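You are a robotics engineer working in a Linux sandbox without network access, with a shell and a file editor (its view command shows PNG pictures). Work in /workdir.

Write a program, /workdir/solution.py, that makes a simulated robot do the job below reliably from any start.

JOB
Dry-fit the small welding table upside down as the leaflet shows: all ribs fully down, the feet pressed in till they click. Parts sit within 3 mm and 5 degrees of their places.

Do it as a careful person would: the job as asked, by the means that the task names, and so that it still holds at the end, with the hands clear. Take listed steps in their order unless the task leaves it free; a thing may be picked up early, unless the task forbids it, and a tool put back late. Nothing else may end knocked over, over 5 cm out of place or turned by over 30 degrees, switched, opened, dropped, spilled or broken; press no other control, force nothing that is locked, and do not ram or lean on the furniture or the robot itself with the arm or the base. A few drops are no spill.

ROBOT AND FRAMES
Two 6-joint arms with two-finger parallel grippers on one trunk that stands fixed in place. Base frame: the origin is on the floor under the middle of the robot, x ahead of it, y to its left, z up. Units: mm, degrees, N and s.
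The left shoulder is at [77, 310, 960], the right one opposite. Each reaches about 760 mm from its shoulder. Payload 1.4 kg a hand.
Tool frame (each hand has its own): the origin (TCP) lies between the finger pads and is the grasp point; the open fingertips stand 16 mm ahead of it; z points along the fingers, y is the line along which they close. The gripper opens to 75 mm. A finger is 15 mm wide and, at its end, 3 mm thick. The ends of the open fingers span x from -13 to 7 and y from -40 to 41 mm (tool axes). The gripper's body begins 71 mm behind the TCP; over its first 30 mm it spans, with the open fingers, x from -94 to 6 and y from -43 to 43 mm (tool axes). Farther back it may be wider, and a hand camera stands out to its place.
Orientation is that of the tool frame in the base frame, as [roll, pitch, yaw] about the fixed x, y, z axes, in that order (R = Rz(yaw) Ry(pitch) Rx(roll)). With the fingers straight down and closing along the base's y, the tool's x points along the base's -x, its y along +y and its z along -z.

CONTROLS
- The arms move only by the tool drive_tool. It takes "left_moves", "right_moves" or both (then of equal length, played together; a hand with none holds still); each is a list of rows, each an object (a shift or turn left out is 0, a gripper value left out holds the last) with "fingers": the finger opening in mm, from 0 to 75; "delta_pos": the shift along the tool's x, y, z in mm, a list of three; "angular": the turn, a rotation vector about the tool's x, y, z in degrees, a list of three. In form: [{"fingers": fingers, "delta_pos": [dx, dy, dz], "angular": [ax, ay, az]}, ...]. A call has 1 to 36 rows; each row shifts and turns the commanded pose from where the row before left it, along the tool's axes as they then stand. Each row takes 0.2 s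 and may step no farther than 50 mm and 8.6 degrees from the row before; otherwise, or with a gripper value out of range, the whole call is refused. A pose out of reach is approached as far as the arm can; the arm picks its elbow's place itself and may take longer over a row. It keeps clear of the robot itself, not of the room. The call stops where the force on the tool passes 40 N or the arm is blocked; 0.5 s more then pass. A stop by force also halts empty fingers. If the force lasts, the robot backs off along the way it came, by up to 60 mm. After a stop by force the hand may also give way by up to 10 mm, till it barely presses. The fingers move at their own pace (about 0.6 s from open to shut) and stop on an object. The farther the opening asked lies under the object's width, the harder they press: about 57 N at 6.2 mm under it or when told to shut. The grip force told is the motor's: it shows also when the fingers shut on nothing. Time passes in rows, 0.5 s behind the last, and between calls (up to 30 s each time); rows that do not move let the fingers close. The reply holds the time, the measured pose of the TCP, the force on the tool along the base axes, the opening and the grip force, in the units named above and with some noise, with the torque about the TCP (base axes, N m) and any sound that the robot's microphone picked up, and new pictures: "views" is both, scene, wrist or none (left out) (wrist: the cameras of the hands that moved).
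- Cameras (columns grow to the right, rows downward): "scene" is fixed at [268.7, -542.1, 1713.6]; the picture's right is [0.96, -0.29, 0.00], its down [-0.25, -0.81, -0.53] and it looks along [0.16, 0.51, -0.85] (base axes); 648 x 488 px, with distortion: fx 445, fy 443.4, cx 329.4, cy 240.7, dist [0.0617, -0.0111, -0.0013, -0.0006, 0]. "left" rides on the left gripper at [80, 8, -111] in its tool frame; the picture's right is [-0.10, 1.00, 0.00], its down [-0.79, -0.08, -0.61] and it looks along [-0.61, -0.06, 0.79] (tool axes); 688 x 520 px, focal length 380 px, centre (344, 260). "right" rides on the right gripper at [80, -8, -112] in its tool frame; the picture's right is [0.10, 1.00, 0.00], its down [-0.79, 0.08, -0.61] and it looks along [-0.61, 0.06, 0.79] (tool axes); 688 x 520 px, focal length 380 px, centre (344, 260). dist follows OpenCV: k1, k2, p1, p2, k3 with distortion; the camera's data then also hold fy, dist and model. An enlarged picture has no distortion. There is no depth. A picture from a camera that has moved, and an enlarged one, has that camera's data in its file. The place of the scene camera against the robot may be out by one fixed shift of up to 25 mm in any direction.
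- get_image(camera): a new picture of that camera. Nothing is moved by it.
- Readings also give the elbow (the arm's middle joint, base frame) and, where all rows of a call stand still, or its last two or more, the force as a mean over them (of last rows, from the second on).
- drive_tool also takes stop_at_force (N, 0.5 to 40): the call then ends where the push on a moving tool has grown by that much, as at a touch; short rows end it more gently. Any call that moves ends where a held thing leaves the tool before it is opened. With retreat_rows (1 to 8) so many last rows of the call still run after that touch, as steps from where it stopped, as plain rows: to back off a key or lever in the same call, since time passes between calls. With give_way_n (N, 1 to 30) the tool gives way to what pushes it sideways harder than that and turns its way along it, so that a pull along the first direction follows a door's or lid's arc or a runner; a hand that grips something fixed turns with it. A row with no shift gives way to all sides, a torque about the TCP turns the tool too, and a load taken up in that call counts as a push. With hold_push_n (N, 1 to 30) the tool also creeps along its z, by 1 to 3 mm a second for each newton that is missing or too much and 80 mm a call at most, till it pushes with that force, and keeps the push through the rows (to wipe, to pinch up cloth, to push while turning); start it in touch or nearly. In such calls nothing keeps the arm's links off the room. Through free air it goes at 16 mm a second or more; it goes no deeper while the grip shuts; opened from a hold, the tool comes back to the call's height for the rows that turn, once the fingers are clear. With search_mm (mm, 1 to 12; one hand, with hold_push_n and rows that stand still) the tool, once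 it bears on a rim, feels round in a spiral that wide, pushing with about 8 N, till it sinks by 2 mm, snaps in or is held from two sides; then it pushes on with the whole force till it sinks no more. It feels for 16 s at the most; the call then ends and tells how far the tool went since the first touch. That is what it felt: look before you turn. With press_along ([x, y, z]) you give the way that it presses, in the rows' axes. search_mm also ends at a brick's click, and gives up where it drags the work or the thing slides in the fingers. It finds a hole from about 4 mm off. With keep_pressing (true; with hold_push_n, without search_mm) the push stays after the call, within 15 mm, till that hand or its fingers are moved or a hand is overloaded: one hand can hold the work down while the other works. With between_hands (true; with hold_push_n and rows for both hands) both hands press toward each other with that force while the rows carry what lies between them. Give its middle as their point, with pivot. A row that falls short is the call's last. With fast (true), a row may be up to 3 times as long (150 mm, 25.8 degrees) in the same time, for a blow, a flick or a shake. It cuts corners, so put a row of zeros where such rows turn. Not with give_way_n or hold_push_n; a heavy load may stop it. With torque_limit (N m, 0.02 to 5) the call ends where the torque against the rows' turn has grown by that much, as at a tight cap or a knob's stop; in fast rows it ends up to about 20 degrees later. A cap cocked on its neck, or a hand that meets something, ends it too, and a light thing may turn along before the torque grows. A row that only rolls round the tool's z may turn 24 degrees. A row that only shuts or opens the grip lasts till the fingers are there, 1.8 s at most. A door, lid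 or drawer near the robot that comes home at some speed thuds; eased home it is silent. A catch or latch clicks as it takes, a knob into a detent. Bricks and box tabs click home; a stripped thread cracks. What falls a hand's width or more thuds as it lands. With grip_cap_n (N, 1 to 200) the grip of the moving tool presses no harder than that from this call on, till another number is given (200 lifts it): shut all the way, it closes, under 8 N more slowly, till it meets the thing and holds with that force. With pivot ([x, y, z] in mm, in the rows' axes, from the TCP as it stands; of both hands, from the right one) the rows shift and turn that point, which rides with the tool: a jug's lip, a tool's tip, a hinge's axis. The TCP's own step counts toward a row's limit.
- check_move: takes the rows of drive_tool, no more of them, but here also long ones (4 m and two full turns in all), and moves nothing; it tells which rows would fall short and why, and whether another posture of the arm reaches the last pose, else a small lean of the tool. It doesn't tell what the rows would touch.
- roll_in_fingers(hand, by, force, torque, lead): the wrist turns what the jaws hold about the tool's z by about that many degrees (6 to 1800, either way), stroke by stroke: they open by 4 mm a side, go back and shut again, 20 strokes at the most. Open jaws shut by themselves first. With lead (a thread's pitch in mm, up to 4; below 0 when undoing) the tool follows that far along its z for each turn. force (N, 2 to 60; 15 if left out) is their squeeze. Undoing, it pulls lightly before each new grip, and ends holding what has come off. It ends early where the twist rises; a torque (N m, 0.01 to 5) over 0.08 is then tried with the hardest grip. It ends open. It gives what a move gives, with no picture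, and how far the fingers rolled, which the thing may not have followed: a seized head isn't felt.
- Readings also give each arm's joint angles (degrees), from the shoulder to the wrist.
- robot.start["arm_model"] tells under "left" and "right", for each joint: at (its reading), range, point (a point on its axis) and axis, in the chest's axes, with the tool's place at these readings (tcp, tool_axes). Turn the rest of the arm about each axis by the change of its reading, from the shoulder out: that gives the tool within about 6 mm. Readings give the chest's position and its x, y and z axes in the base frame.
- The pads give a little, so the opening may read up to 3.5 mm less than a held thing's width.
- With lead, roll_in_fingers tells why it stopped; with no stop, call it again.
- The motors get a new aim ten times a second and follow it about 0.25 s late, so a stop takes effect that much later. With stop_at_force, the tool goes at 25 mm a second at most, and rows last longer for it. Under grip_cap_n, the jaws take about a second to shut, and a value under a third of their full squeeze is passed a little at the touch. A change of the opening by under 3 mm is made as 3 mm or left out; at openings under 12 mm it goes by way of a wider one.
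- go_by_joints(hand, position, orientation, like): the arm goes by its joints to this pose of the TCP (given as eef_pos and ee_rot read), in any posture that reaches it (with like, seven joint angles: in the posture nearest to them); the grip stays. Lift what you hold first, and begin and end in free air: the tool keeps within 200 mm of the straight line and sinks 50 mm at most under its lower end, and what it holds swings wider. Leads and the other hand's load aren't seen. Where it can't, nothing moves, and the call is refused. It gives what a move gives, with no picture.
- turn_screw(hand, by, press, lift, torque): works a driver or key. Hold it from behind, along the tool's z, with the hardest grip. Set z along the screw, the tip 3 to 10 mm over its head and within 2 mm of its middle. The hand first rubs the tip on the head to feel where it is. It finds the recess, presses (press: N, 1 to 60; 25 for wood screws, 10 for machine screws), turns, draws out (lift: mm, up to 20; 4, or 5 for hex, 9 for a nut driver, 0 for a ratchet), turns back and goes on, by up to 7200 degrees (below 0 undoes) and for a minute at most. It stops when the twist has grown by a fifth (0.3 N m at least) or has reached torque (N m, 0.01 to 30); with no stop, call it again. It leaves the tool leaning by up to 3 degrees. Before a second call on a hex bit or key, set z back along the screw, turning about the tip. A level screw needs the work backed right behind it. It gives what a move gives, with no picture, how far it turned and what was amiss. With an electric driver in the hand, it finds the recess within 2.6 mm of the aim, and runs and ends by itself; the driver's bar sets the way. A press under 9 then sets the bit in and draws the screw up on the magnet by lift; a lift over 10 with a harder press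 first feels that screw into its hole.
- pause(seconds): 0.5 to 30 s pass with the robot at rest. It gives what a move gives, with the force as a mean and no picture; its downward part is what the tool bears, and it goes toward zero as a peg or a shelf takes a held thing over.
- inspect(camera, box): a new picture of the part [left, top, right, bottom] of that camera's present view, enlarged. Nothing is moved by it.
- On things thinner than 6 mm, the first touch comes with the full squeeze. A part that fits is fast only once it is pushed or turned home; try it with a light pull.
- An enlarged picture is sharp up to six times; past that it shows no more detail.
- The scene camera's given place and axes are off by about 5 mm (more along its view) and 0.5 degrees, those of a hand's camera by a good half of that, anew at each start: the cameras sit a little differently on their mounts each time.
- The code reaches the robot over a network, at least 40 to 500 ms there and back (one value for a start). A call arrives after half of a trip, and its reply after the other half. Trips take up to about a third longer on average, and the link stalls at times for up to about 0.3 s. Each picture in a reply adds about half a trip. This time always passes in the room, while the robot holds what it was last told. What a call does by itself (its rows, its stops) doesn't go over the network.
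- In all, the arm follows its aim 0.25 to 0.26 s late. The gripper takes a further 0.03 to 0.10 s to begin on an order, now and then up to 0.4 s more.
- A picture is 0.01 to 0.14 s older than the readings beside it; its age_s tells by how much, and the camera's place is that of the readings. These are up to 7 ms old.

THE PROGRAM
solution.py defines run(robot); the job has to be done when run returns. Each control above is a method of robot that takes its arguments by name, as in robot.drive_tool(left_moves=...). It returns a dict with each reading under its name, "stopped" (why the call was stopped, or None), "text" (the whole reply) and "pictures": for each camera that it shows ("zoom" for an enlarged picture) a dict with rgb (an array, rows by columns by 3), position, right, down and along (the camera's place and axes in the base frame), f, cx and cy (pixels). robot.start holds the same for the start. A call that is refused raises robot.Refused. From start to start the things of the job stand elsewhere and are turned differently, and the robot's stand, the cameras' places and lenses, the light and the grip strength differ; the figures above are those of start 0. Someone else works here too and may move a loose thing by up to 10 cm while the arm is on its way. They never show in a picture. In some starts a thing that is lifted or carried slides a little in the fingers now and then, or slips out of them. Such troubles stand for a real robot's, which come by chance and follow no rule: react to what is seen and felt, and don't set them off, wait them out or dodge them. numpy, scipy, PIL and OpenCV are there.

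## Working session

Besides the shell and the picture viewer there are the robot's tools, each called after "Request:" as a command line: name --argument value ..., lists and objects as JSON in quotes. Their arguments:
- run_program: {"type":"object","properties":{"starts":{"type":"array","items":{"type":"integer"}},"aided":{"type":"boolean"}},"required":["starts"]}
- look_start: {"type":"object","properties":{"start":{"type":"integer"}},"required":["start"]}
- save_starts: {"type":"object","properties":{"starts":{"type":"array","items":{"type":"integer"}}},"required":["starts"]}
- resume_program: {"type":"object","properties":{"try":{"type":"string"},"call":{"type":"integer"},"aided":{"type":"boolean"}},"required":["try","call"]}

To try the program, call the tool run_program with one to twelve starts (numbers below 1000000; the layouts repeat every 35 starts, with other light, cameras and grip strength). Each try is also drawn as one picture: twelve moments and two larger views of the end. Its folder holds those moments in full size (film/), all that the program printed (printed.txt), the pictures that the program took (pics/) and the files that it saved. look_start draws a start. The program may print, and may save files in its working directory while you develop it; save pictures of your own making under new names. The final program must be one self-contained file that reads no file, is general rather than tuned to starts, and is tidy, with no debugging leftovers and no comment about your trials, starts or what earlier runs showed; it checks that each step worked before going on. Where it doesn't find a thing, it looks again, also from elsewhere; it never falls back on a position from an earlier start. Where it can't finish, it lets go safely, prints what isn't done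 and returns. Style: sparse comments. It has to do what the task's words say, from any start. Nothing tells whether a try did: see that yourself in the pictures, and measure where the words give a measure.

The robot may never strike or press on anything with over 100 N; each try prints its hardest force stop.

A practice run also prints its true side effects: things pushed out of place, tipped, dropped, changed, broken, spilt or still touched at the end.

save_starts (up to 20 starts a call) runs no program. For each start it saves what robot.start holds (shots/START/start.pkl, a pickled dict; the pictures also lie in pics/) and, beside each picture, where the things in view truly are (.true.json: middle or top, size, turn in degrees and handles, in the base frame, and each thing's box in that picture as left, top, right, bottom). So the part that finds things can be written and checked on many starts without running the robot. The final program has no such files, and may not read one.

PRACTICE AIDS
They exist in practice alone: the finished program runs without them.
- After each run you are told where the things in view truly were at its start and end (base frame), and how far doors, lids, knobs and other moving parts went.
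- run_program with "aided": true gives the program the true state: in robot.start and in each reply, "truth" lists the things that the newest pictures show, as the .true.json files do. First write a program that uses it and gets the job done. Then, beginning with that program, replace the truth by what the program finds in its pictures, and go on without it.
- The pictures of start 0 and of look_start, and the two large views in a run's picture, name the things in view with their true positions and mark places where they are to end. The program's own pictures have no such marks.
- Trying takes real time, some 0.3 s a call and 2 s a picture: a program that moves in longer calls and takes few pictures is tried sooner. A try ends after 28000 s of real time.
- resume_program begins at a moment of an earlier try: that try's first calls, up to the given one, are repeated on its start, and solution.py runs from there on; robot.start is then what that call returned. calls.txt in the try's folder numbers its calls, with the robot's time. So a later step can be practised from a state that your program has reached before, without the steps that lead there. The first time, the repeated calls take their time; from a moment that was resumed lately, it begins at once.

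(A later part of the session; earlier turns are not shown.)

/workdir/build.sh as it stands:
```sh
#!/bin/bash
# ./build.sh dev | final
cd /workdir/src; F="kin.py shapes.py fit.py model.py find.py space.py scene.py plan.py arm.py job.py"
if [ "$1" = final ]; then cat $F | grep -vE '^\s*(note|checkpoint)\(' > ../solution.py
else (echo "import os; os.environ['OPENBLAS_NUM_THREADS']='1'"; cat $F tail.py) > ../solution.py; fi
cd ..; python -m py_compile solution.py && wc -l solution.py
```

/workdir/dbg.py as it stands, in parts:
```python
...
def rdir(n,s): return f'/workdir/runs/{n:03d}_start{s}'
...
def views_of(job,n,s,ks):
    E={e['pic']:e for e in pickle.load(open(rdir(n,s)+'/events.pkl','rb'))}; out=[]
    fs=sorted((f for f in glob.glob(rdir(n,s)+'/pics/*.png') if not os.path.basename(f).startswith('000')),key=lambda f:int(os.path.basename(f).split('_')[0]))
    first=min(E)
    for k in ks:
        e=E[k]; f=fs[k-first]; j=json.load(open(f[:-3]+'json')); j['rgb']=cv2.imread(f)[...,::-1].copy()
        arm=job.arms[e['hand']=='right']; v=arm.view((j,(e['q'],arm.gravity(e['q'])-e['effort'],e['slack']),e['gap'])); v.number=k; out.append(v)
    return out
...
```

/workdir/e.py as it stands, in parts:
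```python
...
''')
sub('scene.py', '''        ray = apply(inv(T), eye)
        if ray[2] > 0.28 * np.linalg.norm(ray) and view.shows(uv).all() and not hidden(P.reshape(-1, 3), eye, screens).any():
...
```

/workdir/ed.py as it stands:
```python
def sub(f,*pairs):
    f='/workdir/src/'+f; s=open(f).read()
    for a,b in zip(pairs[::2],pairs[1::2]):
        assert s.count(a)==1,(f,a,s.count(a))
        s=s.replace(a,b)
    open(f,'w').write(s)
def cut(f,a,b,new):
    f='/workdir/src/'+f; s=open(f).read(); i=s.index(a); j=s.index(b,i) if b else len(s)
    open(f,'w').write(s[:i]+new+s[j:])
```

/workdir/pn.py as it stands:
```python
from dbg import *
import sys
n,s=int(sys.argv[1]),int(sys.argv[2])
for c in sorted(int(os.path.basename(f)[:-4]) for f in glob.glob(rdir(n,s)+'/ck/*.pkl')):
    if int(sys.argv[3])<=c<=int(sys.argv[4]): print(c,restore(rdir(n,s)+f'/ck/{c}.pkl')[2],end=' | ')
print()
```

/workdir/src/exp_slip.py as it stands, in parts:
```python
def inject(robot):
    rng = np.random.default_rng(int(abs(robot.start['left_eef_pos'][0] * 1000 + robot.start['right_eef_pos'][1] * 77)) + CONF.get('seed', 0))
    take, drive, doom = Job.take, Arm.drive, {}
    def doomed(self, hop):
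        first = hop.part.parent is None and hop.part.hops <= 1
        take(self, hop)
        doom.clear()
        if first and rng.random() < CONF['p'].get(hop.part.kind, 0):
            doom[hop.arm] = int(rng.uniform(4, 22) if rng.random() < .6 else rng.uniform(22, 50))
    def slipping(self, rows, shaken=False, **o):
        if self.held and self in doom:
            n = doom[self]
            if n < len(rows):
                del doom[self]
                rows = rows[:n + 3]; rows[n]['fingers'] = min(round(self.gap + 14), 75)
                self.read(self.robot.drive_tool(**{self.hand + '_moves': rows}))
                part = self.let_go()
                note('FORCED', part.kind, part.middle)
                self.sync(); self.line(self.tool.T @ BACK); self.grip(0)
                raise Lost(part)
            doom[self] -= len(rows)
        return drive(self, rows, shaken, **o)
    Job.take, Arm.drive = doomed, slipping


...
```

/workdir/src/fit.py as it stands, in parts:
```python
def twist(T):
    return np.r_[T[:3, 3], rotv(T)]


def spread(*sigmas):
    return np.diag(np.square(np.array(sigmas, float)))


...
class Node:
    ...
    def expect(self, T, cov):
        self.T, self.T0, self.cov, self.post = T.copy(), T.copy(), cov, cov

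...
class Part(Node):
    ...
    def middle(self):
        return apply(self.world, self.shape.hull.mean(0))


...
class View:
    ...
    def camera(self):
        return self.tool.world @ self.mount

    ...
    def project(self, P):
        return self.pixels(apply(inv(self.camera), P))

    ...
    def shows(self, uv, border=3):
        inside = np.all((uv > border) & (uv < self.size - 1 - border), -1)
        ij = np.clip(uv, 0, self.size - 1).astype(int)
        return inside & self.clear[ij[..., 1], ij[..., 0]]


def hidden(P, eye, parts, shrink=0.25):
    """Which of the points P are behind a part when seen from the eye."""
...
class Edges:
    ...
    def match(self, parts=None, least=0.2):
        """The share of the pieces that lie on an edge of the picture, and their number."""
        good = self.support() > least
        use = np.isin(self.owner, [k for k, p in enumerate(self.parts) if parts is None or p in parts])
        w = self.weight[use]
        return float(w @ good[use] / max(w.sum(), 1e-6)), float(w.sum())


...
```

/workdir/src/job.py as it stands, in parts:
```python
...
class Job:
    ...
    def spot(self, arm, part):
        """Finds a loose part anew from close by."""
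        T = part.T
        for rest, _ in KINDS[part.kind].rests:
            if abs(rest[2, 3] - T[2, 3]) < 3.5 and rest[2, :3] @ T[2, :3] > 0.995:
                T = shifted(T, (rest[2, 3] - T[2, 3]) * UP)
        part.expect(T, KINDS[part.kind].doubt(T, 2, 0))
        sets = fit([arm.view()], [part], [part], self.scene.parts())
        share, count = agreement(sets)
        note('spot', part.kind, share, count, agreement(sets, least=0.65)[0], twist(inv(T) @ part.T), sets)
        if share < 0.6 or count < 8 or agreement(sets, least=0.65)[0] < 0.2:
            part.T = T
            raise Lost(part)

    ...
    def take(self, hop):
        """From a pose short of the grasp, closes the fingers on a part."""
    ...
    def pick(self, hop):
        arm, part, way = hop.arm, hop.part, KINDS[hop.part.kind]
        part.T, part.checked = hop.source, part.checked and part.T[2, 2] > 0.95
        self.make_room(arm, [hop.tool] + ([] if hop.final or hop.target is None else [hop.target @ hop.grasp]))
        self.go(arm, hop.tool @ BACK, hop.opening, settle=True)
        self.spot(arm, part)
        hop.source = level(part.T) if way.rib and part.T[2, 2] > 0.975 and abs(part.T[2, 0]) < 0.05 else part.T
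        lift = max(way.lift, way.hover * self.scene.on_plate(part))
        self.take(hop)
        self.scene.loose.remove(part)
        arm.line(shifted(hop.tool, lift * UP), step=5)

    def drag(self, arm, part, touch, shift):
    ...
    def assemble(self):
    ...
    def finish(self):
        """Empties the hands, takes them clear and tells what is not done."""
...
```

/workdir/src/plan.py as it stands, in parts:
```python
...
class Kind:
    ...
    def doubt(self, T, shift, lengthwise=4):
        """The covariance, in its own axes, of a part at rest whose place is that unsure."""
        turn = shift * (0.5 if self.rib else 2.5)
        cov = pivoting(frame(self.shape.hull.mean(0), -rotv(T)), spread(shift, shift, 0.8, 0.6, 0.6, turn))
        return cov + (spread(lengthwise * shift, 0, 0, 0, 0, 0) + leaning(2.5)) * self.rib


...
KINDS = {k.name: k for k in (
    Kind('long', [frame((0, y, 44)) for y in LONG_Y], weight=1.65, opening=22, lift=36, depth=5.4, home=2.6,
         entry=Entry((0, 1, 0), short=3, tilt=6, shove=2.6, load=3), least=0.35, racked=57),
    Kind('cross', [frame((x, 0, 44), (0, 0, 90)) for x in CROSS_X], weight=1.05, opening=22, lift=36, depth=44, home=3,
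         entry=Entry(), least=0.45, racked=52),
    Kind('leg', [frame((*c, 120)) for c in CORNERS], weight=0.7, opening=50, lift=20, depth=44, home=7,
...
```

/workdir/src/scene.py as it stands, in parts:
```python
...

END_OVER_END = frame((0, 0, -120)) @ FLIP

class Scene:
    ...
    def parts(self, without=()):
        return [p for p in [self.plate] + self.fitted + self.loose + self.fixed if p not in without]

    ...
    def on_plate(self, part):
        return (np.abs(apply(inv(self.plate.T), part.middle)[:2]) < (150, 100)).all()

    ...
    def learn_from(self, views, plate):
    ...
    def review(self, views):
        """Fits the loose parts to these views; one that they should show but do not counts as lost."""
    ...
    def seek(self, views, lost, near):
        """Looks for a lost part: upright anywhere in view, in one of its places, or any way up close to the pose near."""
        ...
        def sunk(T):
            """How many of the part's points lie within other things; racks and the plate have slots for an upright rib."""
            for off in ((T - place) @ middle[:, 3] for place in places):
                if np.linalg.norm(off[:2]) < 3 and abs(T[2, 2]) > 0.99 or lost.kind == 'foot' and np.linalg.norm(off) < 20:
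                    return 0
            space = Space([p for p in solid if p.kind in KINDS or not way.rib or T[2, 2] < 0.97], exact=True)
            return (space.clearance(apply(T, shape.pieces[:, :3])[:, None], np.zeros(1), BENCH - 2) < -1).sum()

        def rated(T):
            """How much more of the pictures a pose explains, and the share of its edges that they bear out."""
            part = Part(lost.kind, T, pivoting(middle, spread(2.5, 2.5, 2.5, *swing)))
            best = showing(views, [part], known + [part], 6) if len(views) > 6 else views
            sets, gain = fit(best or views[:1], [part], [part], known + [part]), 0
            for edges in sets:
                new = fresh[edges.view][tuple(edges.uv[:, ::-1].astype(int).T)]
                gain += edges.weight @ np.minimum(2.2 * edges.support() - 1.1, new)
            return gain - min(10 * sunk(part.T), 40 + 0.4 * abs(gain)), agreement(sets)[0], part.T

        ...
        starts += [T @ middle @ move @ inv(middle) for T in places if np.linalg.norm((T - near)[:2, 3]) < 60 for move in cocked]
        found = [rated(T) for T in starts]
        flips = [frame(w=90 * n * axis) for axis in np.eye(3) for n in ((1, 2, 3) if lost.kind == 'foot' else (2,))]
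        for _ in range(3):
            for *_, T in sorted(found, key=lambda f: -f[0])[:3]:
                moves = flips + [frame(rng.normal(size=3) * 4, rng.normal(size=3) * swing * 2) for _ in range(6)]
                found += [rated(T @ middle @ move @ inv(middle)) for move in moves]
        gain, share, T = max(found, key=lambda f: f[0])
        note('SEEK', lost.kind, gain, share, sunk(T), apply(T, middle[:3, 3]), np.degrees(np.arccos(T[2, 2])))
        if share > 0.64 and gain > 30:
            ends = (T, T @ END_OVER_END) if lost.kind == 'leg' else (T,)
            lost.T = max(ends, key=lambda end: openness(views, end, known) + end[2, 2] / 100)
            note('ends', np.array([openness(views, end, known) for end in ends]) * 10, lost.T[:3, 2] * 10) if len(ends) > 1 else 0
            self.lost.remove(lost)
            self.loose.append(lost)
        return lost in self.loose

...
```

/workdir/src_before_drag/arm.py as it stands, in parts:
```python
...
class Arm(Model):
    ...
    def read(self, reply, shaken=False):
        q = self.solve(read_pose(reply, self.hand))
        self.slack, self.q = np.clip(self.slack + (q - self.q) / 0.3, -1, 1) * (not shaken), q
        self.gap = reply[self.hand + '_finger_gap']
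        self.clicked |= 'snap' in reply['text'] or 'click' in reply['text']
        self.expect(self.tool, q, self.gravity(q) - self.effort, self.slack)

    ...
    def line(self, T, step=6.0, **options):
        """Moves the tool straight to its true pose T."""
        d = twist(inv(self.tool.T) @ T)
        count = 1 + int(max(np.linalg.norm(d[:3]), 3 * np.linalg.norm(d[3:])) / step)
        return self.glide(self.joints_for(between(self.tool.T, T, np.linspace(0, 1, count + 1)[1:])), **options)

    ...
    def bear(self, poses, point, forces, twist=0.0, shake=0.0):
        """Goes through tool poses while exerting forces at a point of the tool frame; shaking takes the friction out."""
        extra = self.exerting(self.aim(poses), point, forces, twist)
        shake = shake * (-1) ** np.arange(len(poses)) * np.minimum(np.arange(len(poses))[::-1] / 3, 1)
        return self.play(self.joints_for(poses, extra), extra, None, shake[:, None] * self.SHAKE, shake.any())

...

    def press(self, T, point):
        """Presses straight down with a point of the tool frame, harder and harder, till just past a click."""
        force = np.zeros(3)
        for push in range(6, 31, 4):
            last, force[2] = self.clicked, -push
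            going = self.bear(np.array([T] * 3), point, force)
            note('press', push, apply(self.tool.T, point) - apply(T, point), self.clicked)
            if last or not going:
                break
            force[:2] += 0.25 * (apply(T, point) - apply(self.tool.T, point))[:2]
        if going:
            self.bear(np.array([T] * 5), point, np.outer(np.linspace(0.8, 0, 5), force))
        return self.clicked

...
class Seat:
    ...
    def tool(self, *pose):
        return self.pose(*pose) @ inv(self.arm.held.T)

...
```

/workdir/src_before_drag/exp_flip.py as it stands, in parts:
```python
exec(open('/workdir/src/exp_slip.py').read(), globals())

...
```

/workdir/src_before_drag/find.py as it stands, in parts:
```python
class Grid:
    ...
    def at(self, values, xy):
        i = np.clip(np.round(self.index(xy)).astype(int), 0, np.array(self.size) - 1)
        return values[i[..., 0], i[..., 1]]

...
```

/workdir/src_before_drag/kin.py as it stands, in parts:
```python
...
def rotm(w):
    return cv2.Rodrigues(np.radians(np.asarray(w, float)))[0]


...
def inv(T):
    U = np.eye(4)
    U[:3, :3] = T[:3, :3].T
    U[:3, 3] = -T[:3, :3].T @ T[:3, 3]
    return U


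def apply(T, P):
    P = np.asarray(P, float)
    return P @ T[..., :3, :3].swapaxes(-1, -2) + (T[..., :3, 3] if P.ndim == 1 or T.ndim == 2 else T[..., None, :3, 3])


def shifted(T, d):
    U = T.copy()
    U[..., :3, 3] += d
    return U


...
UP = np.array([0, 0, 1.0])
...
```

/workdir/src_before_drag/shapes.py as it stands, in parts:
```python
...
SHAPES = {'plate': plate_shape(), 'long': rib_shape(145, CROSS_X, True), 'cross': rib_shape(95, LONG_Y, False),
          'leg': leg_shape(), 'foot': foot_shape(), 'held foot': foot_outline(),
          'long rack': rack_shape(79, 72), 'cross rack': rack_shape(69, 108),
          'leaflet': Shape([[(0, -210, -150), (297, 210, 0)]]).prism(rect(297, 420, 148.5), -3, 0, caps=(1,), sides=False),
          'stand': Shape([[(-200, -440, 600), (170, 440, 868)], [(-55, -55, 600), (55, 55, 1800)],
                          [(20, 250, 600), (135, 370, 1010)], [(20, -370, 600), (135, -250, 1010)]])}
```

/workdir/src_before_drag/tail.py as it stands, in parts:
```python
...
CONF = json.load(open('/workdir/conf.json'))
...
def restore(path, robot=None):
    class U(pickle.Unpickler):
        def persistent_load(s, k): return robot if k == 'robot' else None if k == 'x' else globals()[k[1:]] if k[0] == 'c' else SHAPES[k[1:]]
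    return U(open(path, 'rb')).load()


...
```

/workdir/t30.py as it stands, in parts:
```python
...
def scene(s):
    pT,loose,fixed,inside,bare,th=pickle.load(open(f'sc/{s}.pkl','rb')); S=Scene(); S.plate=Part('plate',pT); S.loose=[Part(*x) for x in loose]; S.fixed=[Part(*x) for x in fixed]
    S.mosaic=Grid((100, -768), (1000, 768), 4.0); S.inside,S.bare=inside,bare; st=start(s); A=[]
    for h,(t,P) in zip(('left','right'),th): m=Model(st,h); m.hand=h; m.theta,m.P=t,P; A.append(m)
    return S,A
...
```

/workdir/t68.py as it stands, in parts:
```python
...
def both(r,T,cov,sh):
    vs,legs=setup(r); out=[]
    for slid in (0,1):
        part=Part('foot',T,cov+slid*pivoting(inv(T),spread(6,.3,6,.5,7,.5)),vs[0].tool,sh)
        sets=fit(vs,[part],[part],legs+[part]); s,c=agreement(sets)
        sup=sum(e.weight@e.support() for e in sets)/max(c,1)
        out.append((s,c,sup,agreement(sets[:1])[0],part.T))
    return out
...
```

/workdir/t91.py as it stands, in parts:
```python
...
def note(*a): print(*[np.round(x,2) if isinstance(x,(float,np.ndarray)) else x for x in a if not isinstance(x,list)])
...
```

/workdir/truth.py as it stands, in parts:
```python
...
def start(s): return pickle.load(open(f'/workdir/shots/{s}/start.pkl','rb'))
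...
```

```bash
cd /workdir && python - <<'E'
from ed import sub
sub('scene.py', """END_OVER_END =""", '''def blackness(views, part, plate, screens):
    """The share of a part's bulk that looks far darker than the plate, where several views show both."""
    corners = [c for low, high in part.shape.boxes for c in product(*np.linspace(low + 2, high - 2, 3).T)]
    P, grey = apply(part.T, corners), apply(plate.T, list(product(range(-120, 121, 20), range(-70, 71, 20), [20])))
    dark = []
    for view in views:
        uv, around = view.project(P), view.project(grey)
        uv, around = uv[view.shows(uv) & ~hidden(P, view.camera[:3, 3], screens)], around[view.shows(around)]
        if len(uv) > len(P) / 8 and len(around) > 20:
            own, others = (view.log[tuple(at[:, ::-1].astype(int).T)].mean(1) for at in (uv, around))
            dark.append(own < np.median(others) - 0.55)
    return np.concatenate(dark).mean() if len(dark) > 1 else 0.0


END_OVER_END =''',
"""            return gain - min(10 * sunk""", """            if lost.kind == 'foot' and self.on_plate(part):
                gain += 200 * max(blackness(views, part, self.plate, known) - 0.7, 0)
            return gain - min(10 * sunk""",
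"""        note('SEEK', lost.kind, gain, share, sunk(T), apply(T, middle[:3, 3]), np.degrees(np.arccos(T[2, 2])))""",
"""        note('SEEK', lost.kind, gain, share, sunk(T), apply(T, middle[:3, 3]), np.degrees(np.arccos(T[2, 2])), blackness(views, Part(lost.kind, T), self.plate, known))""")
E
python - <<'E'
from dbg import *
print(SHAPES['foot'].boxes)
E
cat > t92.py <<'E'
from dbg import *
import sys,re,dev
from multiprocessing import Pool
def one(a):
    n,s,call,old=a
    try:
        cs=sorted(int(os.path.basename(f)[:-4]) for f in glob.glob(rdir(n,s)+'/ck/*.pkl'))
        pic=restore(rdir(n,s)+f'/ck/{min(c for c in cs if c>=call)}.pkl')[2]
        job,_,p0=restore(rdir(n,s)+f'/ck/{max(x for x in cs if x<call)}.pkl')
        if not job.scene.fitted or not job.scene.lost: return ''
        sc=job.scene; views=views_of(job,n,s,range(p0+1,min(pic,p0+6)+1)); sc.learn_from(views,sc.plate); sc.review(views)
        part=[p for p in sc.lost if p.kind=='foot'][0]; k=part.searches
        near=shifted(part.T, rotm((0, 0, 137 * k)) @ (-100 * (k > 0), 0, 0))
        t=time.time(); sc.seek(views,part,near); r=[x for x in dev.NOTES if x[0]=='SEEK'][-1]
        return f'{n} {s} {call} old {old} | new %.0f %.2f %d %s %.0f black %.2f  t %.0f'%(r[2],r[3],r[4],np.round(r[5]),r[6],r[7],time.time()-t)
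    except Exception as e: return f'{a} {e!r}'
if __name__=='__main__':
    jobs=[]
    for f in sorted(glob.glob('runs/053*/log.txt')):
        n,s=map(int,re.match(r'runs/(\d+)_start(\d+)',f).groups())
        L=[l.split() for l in open(f)]
        jobs+=[(n,s,int(w[0]),' '.join(w[4:])) for w in L if w[2:4]==['SEEK','foot'] and (len(sys.argv)<2 or str(s) in sys.argv[1:])]
    print(len(jobs))
    for r in Pool(2).imap(one,jobs):
        if r: print(r,flush=True)
E
time python t92.py 241 248
```

```text
[[[-14.8 -14.8 -11.7]
  [ 14.8  14.8   0. ]]

 [[-12.5 -12.5 -24. ]
  [ 12.5  12.5  -9. ]]]
17
53 241 669 old 74.65 0.76 0 [491.0 -357.1 759.6] 0.29 | new 75 0.76 0 [ 491. -357.  760.] 0 black 0.00  t 21
53 241 726 old 7.43 0.87 0 [253.2 -53.2 882.8] 26.62 | new 7 0.87 0 [253. -53. 883.] 27 black 0.00  t 21
53 241 740 old 0.00 0.00 0 [255.2 -52.2 866.0] 0.00 | new 0 0.00 0 [255. -52. 866.] 0 black 0.00  t 18
53 241 788 old -5.45 0.81 0 [367.8 -231.3 752.1] 1.09 | new 0 0.00 0 [255. -52. 866.] 0 black 0.00  t 18
53 241 819 old 2.81 0.72 0 [257.9 82.5 869.6] 143.43 | new 70 0.74 0 [251. -50. 876.] 35 black 0.89  t 23
53 241 833 old 50.30 0.72 0 [268.8 -246.0 754.9] 78.84 | new 57 0.69 0 [251. -49. 877.] 32 black 0.90  t 23
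53 248 572 old 56.31 0.70 0 [378.1 -386.2 752.4] 3.41 | new 56 0.70 0 [ 378. -386.  752.] 3 black 0.00  t 22
53 248 665 old 1.54 0.79 0 [315.2 79.7 875.1] 16.27 | new 37 0.85 3 [359.  18. 757.] 179 black 0.89  t 26
53 248 678 old 5.62 1.00 0 [189.7 14.8 753.0] 90.98 | new 62 0.71 0 [358.  18. 757.] 179 black 0.92  t 24
53 248 726 old 1.98 0.74 0 [356.3 17.0 765.0] 163.47 | new 62 0.71 0 [358.  18. 757.] 179 black 0.92  t 24
53 248 793 old 8.26 0.80 0 [257.9 -50.3 873.2] 103.05 | new 8 0.80 0 [258. -50. 873.] 103 black 0.00  t 22
53 248 806 old 9.68 0.87 0 [205.1 -148.6 754.8] 87.61 | new 42 0.66 0 [356.  17. 761.] 172 black 0.93  t 27
53 248 820 old 4.14 0.84 0 [255.1 -39.4 878.4] 173.54 | new 77 0.81 2 [358.  18. 758.] 177 black 0.98  t 25
53 248 868 old 20.03 0.76 0 [358.6 16.9 758.5] 175.60 | new 77 0.81 2 [358.  18. 758.] 177 black 0.98  t 24
53 248 882 old 20.92 0.88 0 [257.5 -43.6 854.0] 178.97 | new 21 0.88 0 [257. -44. 854.] 179 black 0.00  t 23
53 248 896 old 32.04 0.83 0 [359.4 18.8 757.1] 179.47 | new 47 0.77 0 [357.  20. 760.] 175 black 0.85  t 23
real	3m11.207s
user	6m6.129s
sys	0m1.739s
```

```bash
cd /workdir && grep -E "HOP (leg|foot)" runs/055_start136/log.txt | cut -c1-70; cat > src/exp_flip2.py <<'E'
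def experiment(robot, job=None):
    sc = job.scene
    for p in sc.parts() + sc.lost: p.checked = p not in sc.lost
    legs = [p for p in sc.loose if p.kind == 'leg']
    if legs:
        victim = legs[0]; victim.T = victim.T @ END_OVER_END
        real = Job.check_end
        def lazy(self, leg):
            if leg is victim and not leg.parent and not CONF.get('done'):
                CONF['done'] = leg.checked = True; note('SKIPPED')
            else: real(self, leg)
        Job.check_end = lazy
    job.assemble(); job.finish()
E
ls runs/055_start136/ck | sort -n | tr '\n' ' '
```

```text
378 950 HOP leg left True 8.55 [378.9 497.1 860.1] [489.2 -42.7 866.0]
409 1034 HOP leg left True 4.56 [277.4 559.4 860.8] [483.8 91.4 866.0]
436 1099 HOP leg left True 3.55 [449.2 397.1 861.1] [254.5 -50.8 866.0
464 1173 HOP leg left True 6.43 [593.4 247.5 860.1] [249.6 83.3 866.0]
494 1249 HOP foot right True 6.38 [370.4 -175.5 764.1] [488.4 -42.8 87
527 1327 HOP foot right True 11.55 [486.4 -466.6 763.2] [484.0 90.0 87
563 1409 HOP foot right True 3.62 [381.5 -266.9 764.6] [254.0 -50.2 87
596 1485 HOP foot right True 4.77 [370.6 -356.3 764.1] [250.1 83.3 878
50.pkl 91.pkl 118.pkl 144.pkl 152.pkl 166.pkl 193.pkl 218.pkl 247.pkl 273.pkl 299.pkl 326.pkl 353.pkl 378.pkl 409.pkl 436.pkl 464.pkl 494.pkl 527.pkl 563.pkl 596.pkl 
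```

```bash
cd /workdir && echo '{"most":20,"resume":["055_start136/ck/464","053_start241/ck/805","053_start248/ck/652"],"exp":"/workdir/src/exp_flip2.py"}' > conf.json && ./build.sh dev
```

```text
2631 solution.py
```

Request:
resume_program --try "055_start136" --call 464

```text
start 136: the program ran to its end; ended at 3721 s after 1152 calls; force stops 0; side effects: none; picture: runs/056_start136/film.png
truly, at the start (base frame, mm): slotted table plate middle [455.0, 9.0, 743.0], turned -179.0 degrees; long tabbed rib middle [390.0, 292.0, 773.0], turned 0.0 degrees; long tabbed rib middle [389.0, 256.0, 773.0], turned 0.0 degrees; long tabbed rib middle [389.0, 220.0, 773.0], turned 0.0 degrees; long tabbed rib middle [389.0, 184.0, 773.0], turned 0.0 degrees; short cross rib middle [538.0, -208.0, 770.0], turned -10.0 degrees; short cross rib middle [532.0, -243.0, 770.0], turned -10.0 degrees; short cross rib middle [526.0, -279.0, 770.0], turned -10.0 degrees; short cross rib middle [519.0, -314.0, 770.0], turned -10.0 degrees; short cross rib middle [513.0, -350.0, 770.0], turned -10.0 degrees; short cross rib middle [507.0, -385.0, 770.0], turned -10.0 degrees; square tube leg middle [461.0, 390.0, 800.0], turned 176.0 degrees; square tube leg middle [292.0, 555.0, 800.0], turned -73.0 degrees; square tube leg middle [603.0, 237.0, 800.0], turned 118.0 degrees; square tube leg middle [391.0, 491.0, 800.0], turned 71.0 degrees; push-in foot middle [380.0, -274.0, 752.0], turned 106.0 degrees
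truly, at the end (base frame, mm): slotted table plate middle [355.0, 35.0, 743.0], turned -177.0 degrees; long tabbed rib middle [308.0, 60.0, 771.0], turned 21.0 degrees; long tabbed rib middle [295.0, 93.0, 771.0], turned 21.0 degrees; long tabbed rib middle [343.0, -32.0, 771.0], turned 21.0 degrees; long tabbed rib middle [356.0, -66.0, 770.0], turned 21.0 degrees; short cross rib middle [199.0, -35.0, 773.0], turned 111.0 degrees; short cross rib middle [233.0, -22.0, 773.0], turned 111.0 degrees; short cross rib middle [418.0, 49.0, 773.0], turned 111.0 degrees; short cross rib middle [452.0, 62.0, 773.0], turned 111.0 degrees; short cross rib middle [295.0, 2.0, 773.0], turned 111.0 degrees; short cross rib middle [356.0, 26.0, 773.0], turned 111.0 degrees; square tube leg middle [240.0, -91.0, 800.0], turned 111.0 degrees; square tube leg middle [412.0, 119.0, 806.0], turned -69.0 degrees; square tube leg middle [318.0, 438.0, 800.0], turned 59.0 degrees; square tube leg middle [459.0, -7.0, 806.0], turned 21.0 degrees; push-in foot middle [239.0, -91.0, 860.0], turned -159.0 degrees
Not fitted: 1 x leg, 1 x foot (a part or its place is out of reach)
```

```bash
cd /workdir; W=150 ./L 56 136 "HOP|OPEN|SKIPPED|TROUBLE|SEEK|snap|CRASH|END" 60
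```

```text
464 0 HOP leg left False 9.44 [594.2 248.2 740.1] False [0.0 83.7] 30.00 [0.0 0.0 0.0]
492 1266 SKIPPED
492 1266 HOP leg right True 3.79 [273.6 -260.0 858.7] [249.6 83.3 866.0] [-1.7 -20.0] 30.00 [0.0 0.0 0.0]
523 1346 HOP foot right True 6.34 [370.4 -175.5 764.1] [489.0 -43.3 878.0] [-4.0 -24.0] 29.60 [0.0 0.0 0.0]
548 1405 REPLY drive_tool None heard: snap
555 1418 HOP foot right True 11.51 [486.4 -466.6 763.2] [484.4 88.6 878.0] [-7.8 -45.0] 29.60 [0.0 0.0 0.0]
583 1484 REPLY drive_tool stopped in row 3 (right hand): the arm was blocked; the commanded pose is now the measured one heard: snap|stopped in row 3 
590 1496 HOP foot right True 3.61 [381.5 -266.9 764.6] [253.2 -50.3 878.0] [-1.5 -12.0] 29.60 [0.0 0.0 0.0]
616 1556 REPLY drive_tool None heard: snap
623 1569 HOP foot right True 4.77 [370.6 -356.3 764.1] [250.4 83.6 878.0] [-4.0 -24.0] 29.60 [0.0 0.0 0.0]
695 1735 TROUBLE Snag('a part does not go in') [<FrameSummary file solution.py, line 2336 in insert>] 
718 1806 OPEN 6 [250.6 83.7 866.0] -0.60
718 1806 HOP leg left False 10.42 [250.6 83.7 746.0] False [-13.7 0.0] 30.00 [0.0 0.0 0.0]
727 1839 TROUBLE Trouble('there is no room to set a part down') [<FrameSummary file solution.py, line 2251 in stand_up>] 
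729 1846 TROUBLE Trouble('no free way') [<FrameSummary file solution.py, line 1919 in park>] 
754 1893 TROUBLE Trouble('the plate was not found') [] 
813 2038 OPEN 6 [270.9 -259.3 858.3] 1.61
813 2038 HOP leg right True 4.22 [270.9 -259.3 858.3] [216.1 103.1 866.0] [-1.7 -20.0] 30.00 [0.0 0.0 0.0]
871 2178 TROUBLE Snag('a part does not go in') [<FrameSummary file solution.py, line 2336 in insert>] 
880 2206 HOP leg right False 20.11 [367.9 -355.4 856.1] False [-0.0 42.9] 30.00 [0.0 0.0 0.0]
896 2263 HOP leg right False 14.17 [273.4 -196.5 854.7] False [-0.0 50.5] 30.00 [0.0 0.0 0.0]
907 2296 TROUBLE Lost leg stand_up
921 2344 SEEK leg 73.31 0.81 43 [354.9 -458.9 751.7] 89.51 0.00
921 2344 HOP leg right False 7.11 [321.4 -508.3 752.4] False [13.4 95.0] 30.00 [0.0 0.0 0.0]
964 2492 OPEN 6 [271.6 379.7 857.4] 1.80
964 2492 HOP leg left False 23.81 [271.6 379.7 857.4] False [14.0 45.0] 30.00 [0.0 0.0 0.0]
980 2550 HOP leg left False 14.02 [305.9 444.4 856.9] False [14.7 55.0] 30.00 [0.0 0.0 0.0]
994 2590 HOP leg left False 14.02 [305.6 444.9 857.0] False [14.7 55.0] 30.00 [0.0 0.0 0.0]
1008 2629 HOP leg left False 14.02 [305.5 444.0 856.8] False [14.7 55.0] 30.00 [0.0 0.0 0.0]
1022 2668 HOP leg left False 14.02 [305.8 443.5 857.0] False [14.7 55.0] 30.00 [0.0 0.0 0.0]
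1036 2708 TROUBLE Trouble('a part or its place is out of reach') [] 
1084 2793 TROUBLE Trouble('a part or its place is out of reach') [] 
1132 2877 TROUBLE Trouble('a part or its place is out of reach') [] 
1180 2961 TROUBLE Trouble('a part or its place is out of reach') [] 
1228 3044 TROUBLE Trouble('a part or its place is out of reach') [] 
1276 3128 TROUBLE Trouble('a part or its place is out of reach') [] 
1324 3212 TROUBLE Trouble('a part or its place is out of reach') [] 
1372 3294 TROUBLE Trouble('a part or its place is out of reach') [] 
1420 3378 TROUBLE Trouble('a part or its place is out of reach') [] 
1468 3462 TROUBLE Trouble('a part or its place is out of reach') [] 
1516 3546 TROUBLE Trouble('a part or its place is out of reach') [] 
1564 3630 TROUBLE Trouble('a part or its place is out of reach') [] 
1612 3714 TROUBLE Trouble('a part or its place is out of reach') [] 
1616 3721 END cpu 138.78
```

```bash
cd /workdir && awk '$1>=718 && $1<=735' runs/056_start136/log.txt | cut -c1-230 | head -50; ls runs/056_start136/ov | sort -n | awk '$1+0>0' | tr '\n' ' ' | cut -c1-1500; python pn.py 56 136 690 760
```

```text
718 1806 OPEN 6 [250.6 83.7 866.0] -0.60
718 1806 meeting 3.26 [372.6 126.7 979.0] [6.1 -6.4 -4.6] [2.8 9.4 -2.0]
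718 1806 HOP leg left False 10.42 [250.6 83.7 746.0] False [-13.7 0.0] 30.00 [0.0 0.0 0.0]
718 1806 go left 82 24.14
721 1823 spot leg 0.76 54.96 0.65 [4.1 -4.6 -1.8 -0.0 -0.4 -9.0] #233
722 1828   still [-0.3 -0.2 0.2] [0.5 1.3 0.9 -3.2 2.5 -0.6]
723 1833 at grasp [1.2 -1.0 -0.1 -0.0 0.3 -0.6]
724 1835 gripped 30.40 [1.0 -1.1 0.1 0.3 0.3 0.4]
726 1838 held leg 0.76 25.00 [-2.8 1.2 -0.2 -0.7 -1.0 0.1] [1.0 0.3 0.6 0.3 0.9 0.8] #234
726 1838 held leg 0.88 24.00 [-16.4 -0.9 4.4 0.1 -6.3 0.5] [1.0 0.2 1.6 0.2 1.7 0.9] #234
726 1838 go right 2 40.00
727 1839 meeting 3.11 [307.7 120.5 1010.7] [4.9 -6.3 -6.0] [4.4 8.8 -1.6]
727 1839 go left None None
727 1839 go left None None
727 1839 go left None None
727 1839 go left None None
727 1839 go left None None
727 1839 go left None None
727 1839 TROUBLE Trouble('there is no room to set a part down') [<FrameSummary file solution.py, line 2251 in stand_up>] 
727 1839 False
727 1839 go left None None
727 1839 go right 2 40.00
728 1843 go left None None
729 1846 TROUBLE Trouble('no free way') [<FrameSummary file solution.py, line 1919 in park>] 
729 1846 False
729 1846 go left 80 21.65
730 1853 go right 2 40.00
152.jpg 153.jpg 154.jpg 155.jpg 156.jpg 157.jpg 158.jpg 159.jpg 160.jpg 161.jpg 162.jpg 163.jpg 164.jpg 165.jpg 166.jpg 167.jpg 168.jpg 169.jpg 170.jpg 171.jpg 172.jpg 173.jpg 174.jpg 175.jpg 176.jpg 177.jpg 178.jpg 179.jpg 180.jpg 181.jpg 182.jpg 183.jpg 184.jpg 185.jpg 186.jpg 187.jpg 188.jpg 189.jpg 190.jpg 191.jpg 192.jpg 193.jpg 194.jpg 195.jpg 196.jpg 197.jpg 198.jpg 199.jpg 200.jpg 201.jpg 202.jpg 203.jpg 204.jpg 205.jpg 206.jpg 207.jpg 208.jpg 209.jpg 210.jpg 211.jpg 212.jpg 213.jpg 214.jpg 215.jpg 216.jpg 217.jpg 218.jpg 219.jpg 220.jpg 221.jpg 222.jpg 223.jpg 224.jpg 225.jpg 226.jpg 233.jpg 234.jpg 257.jpg 258.jpg 259.jpg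 260.jpg 261.jpg 268.jpg 269.jpg 270.jpg 271.jpg 272.jpg 273.jpg 274.jpg 275.jpg 276.jpg 277.jpg 278.jpg 279.jpg 280.jpg 281.jpg 282.jpg 283.jpg 284.jpg 285.jpg 286.jpg 287.jpg 288.jpg 289.jpg 290.jpg 291.jpg 292.jpg 293.jpg 294.jpg 295.jpg 302.jpg 303.jpg 304.jpg 305.jpg 306.jpg 307.jpg 314.jpg 315.jpg 316.jpg 317.jpg 318.jpg 319.jpg 320.jpg 321.jpg 322.jpg 323.jpg 324.jpg 325.jpg 326.jpg 327.jpg 328.jpg 
695 224 | 704 226 | 718 232 | 
```

```bash
cd /workdir && python -c "
import cv2,numpy as np
cv2.imwrite('/tmp/m.png',np.hstack([cv2.imread('runs/056_start136/ov/%d.jpg'%k) for k in (233,234)]))"
```

```text
(no output)
```

View /tmp/m.png

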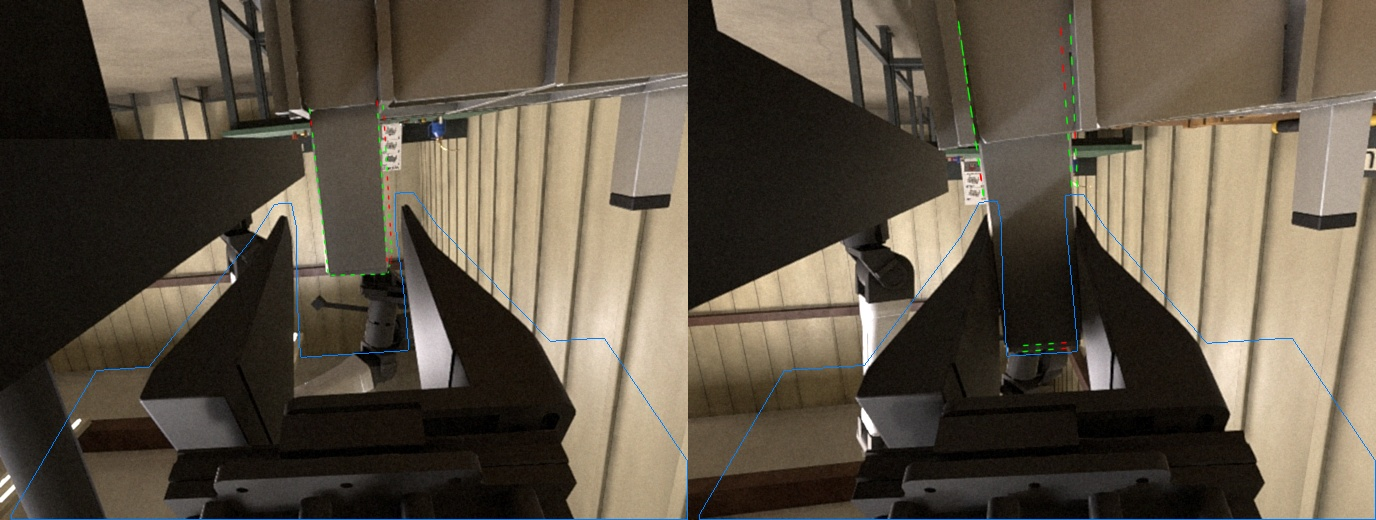

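```bash
cd /workdir && python - <<'E'
from ed import sub
sub('job.py', """        part.expect(T, KINDS[part.kind].doubt(T, 2, 0))
""", """        doubt = partial(KINDS[part.kind].doubt, T, lengthwise=0)
        part.expect(T, doubt(0.4) + spread(2, 2, 2, 0, 0, 0) if self.scene.on_plate(part) else doubt(2))
""", """        lift = max(way.lift, way.hover * self.scene.on_plate(part))
        self.take(hop)
        self.scene.loose.remove(part)
        arm.line(shifted(hop.tool, lift * UP), step=5)
""", """        on_plate = self.scene.on_plate(part)
        self.take(hop)
        self.scene.loose.remove(part)
        if on_plate:
            arm.ease_up(max(way.lift, way.hover))
        else:
            arm.line(shifted(hop.tool, way.lift * UP), step=5)
""")
sub('arm.py', """    def press(self, T, point):""", '''    def ease_up(self, height):
        """Lifts with a shake, and yields to whatever guides the held part on its way."""
        top = self.tool.T[2, 3] + height
        for _ in range(6):
            rise = min(top - self.tool.T[2, 3], 16)
            if rise > 1.5:
                poses = np.array([shifted(self.tool.T, min(k / 8, 1) * rise * UP) for k in range(1, 11)])
                self.bear(poses, (0, 0, 0), np.zeros(3), 0, 1)
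                note('eased', twist(inv(poses[-1]) @ self.tool.T), top - self.tool.T[2, 3])

    def press(self, T, point):''')
E
cat > src/exp_mix.py <<'E'
exec(open('/workdir/src/exp_slip.py').read().replace("doom[hop.arm] = int(rng.uniform(4, 22) if rng.random() < .6 else rng.uniform(22, 50))", "doom[hop.arm] = int(rng.uniform(*CONF['rows']))"))
def experiment(robot, job=None):
    mode = CONF['modes'][int(os.getcwd().split('start')[-1].split('/')[0]) % len(CONF['modes'])] if 'start' in os.getcwd() else CONF['modes'][int(abs(robot.start['left_eef_pos'][0] * 10)) % len(CONF['modes'])]
    note('MODE', mode, os.getcwd())
    if mode in 'CD':
        CONF['p'], CONF['rows'] = ({'foot': 0.7}, (75, 125)) if mode == 'C' else ({'leg': 0.6, 'cross': 0.25}, (100, 170))
        inject(robot)
    else:
        advance, real, state = Job.advance, Job.check_end, {}
        def adv(self):
            if 'victim' not in state and sum(p.kind == 'leg' for p in self.scene.fitted) == 2:
                v = state['victim'] = [p for p in self.scene.loose if p.kind == 'leg'][0]; v.T = v.T @ END_OVER_END; note('FLIPPED')
            advance(self)
        def lazy(self, leg):
            if mode == 'B' and leg is state.get('victim') and not leg.parent and 'done' not in state:
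                state['done'] = leg.checked = True; note('SKIPPED')
            else: real(self, leg)
        Job.advance, Job.check_end = adv, lazy
    job = Job(robot)
    job.assemble(); job.finish()
E
echo '{"most":8,"exp":"/workdir/src/exp_mix.py","modes":"ABCD"}' > conf.json; ./build.sh dev; awk '$1>=494 && $1<=527' runs/055_start136/log.txt | cut -c1-60 | tr '\n' ';'
```

```text
2645 solution.py
494 1249 plate 0.92 651.74 2.34 [0.3 -0.4 0.6 0.0 -0.0 -0.0];494 1249 plate 0.84 580.02 1.93 [-0.1 0.0 -0.3 -0.1 -0.0 0.1;494 1249 check leg False 0.93 96.46 [0.2 -0.1 0.2 -0.3 -0.1 ;494 1249 check leg True 0.93 98.03 [0.1 -0.1 0.4 -0.4 -0.4 0;494 1249 HOP foot right True 6.38 [370.4 -175.5 764.1] [488.;494 1249 go left 50 13.73;495 1253 go right 52 21.84;497 1261 spot foot 0.90 41.55 0.86 [0.8 0.8 -0.3 -0.1 0.2 -1;498 1265   still [-1.4 -0.2 -0.9] [0.7 1.0 0.7 1.4 -0.7 -1.4;499 1270 at grasp [1.3 -0.8 0.8 0.0 0.3 -0.0];500 1272 gripped 28.70 [1.3 -0.7 0.7 0.1 0.2 -0.1];501 1273 go right 46 21.10;502 1280 watch 3.00 1.00 0.84 [247.1 249.9 986.0];502 1280 go left 28 40.00;505 1288 plate 0.94 622.22 1.06 [0.7 -0.1 -0.1 0.1 0.0 -0.1];505 1288 plate 0.88 311.14 3.62 [0.5 -0.0 1.0 -0.2 0.0 -0.1];505 1288 held foot 0.95 28.52 [0.1 0.2 0.8 0.2 -0.9 0.0] [0.;507 1288 plate 0.88 311.14 0.64 [0.0 -0.0 0.2 -0.1 -0.0 0.0];507 1288 plate 0.93 623.48 0.38 [0.3 0.2 -0.1 0.0 -0.0 0.0] ;507 1288  sits leg 0.89 89.98;508 1293   still [-0.5 0.2 0.2] [-0.0 -0.7 0.7 -0.1 -1.4 -0.;508 1293 poised [2.1 2.8 17.9 7.1 -6.9 0.1];510 1293 plate 0.93 622.13 0.10 [0.0 -0.0 -0.1 0.0 -0.0 -0.0;510 1293 plate 0.90 249.08 0.35 [0.3 0.4 0.0 -0.0 0.0 -0.1] ;510 1293 held foot 0.92 28.40 [0.0 -0.0 -0.0 0.1 -0.3 0.2] [;510 1293 held foot 0.95 28.39 [-0.0 0.0 -0.1 0.1 -0.6 0.4] [;511 1297   still [-1.2 0.1 -0.5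] [0.4 -0.1 0.6 1.3 -1.4 -1.5;512 1301   still [-0.0 -0.3 -0.4] [-0.5 1.9 -2.8 3.0 -0.5 0.;512 1301 poised [2.5 2.2 17.3 6.9 -6.8 -0.1];513 1303 landed [4.5 1.5 12.1 7.1 -7.5 -0.3];514 1307 pushed [-4.3 -7.6 5.5 6.8 -7.2 -0.0];515 1310 upright [0.5 -0.1 1.7 0.0 -0.1 -0.2];517 1310 plate 0.94 629.73 1.96 [0.1 -0.1 -0.1 0.0 0.0 -0.2];517 1310 pressed [-0.2 -0.1 0.1 0.3 0.1 -0.1];517 1310 held foot 1.00 15.73 [-0.0 0.0 -0.3 0.0 -0.3 -0.0] ;517 1310 seen [1.0 0.2 1.4 -0.2 -0.3 -0.1];518 1312 press 6 [0.6 -0.2 1.3] False;519 1313 press 10 [1.1 0.2 1.5] False;520 1314 REPLY drive_tool None heard: snap;520 1314 press 14 [1.7 0.6 0.6] True;521 1315 press 18 [1.9 0.2 0.9] True;523 1321 letting go [-1.2 -0.4 0.3 0.0 -0.3 0.1];527 1327 plate 0.87 384.01 3.39 [-0.3 0.4 0.3 0.2 -0.0 -0.1];527 1327 plate 0.94 653.33 0.20 [-0.2 0.0 -0.0 -0.0 0.0 0.0];527 1327 HOP foot right True 11.55 [486.4 -466.6 763.2] [484;527 1327 go right 73 32.17;
```

```bash
cd /workdir && sed -i 's/(75, 125)/(40, 100)/; s/(100, 170)/(50, 130)/' src/exp_mix.py && ./build.sh dev
```

```text
2645 solution.py
```

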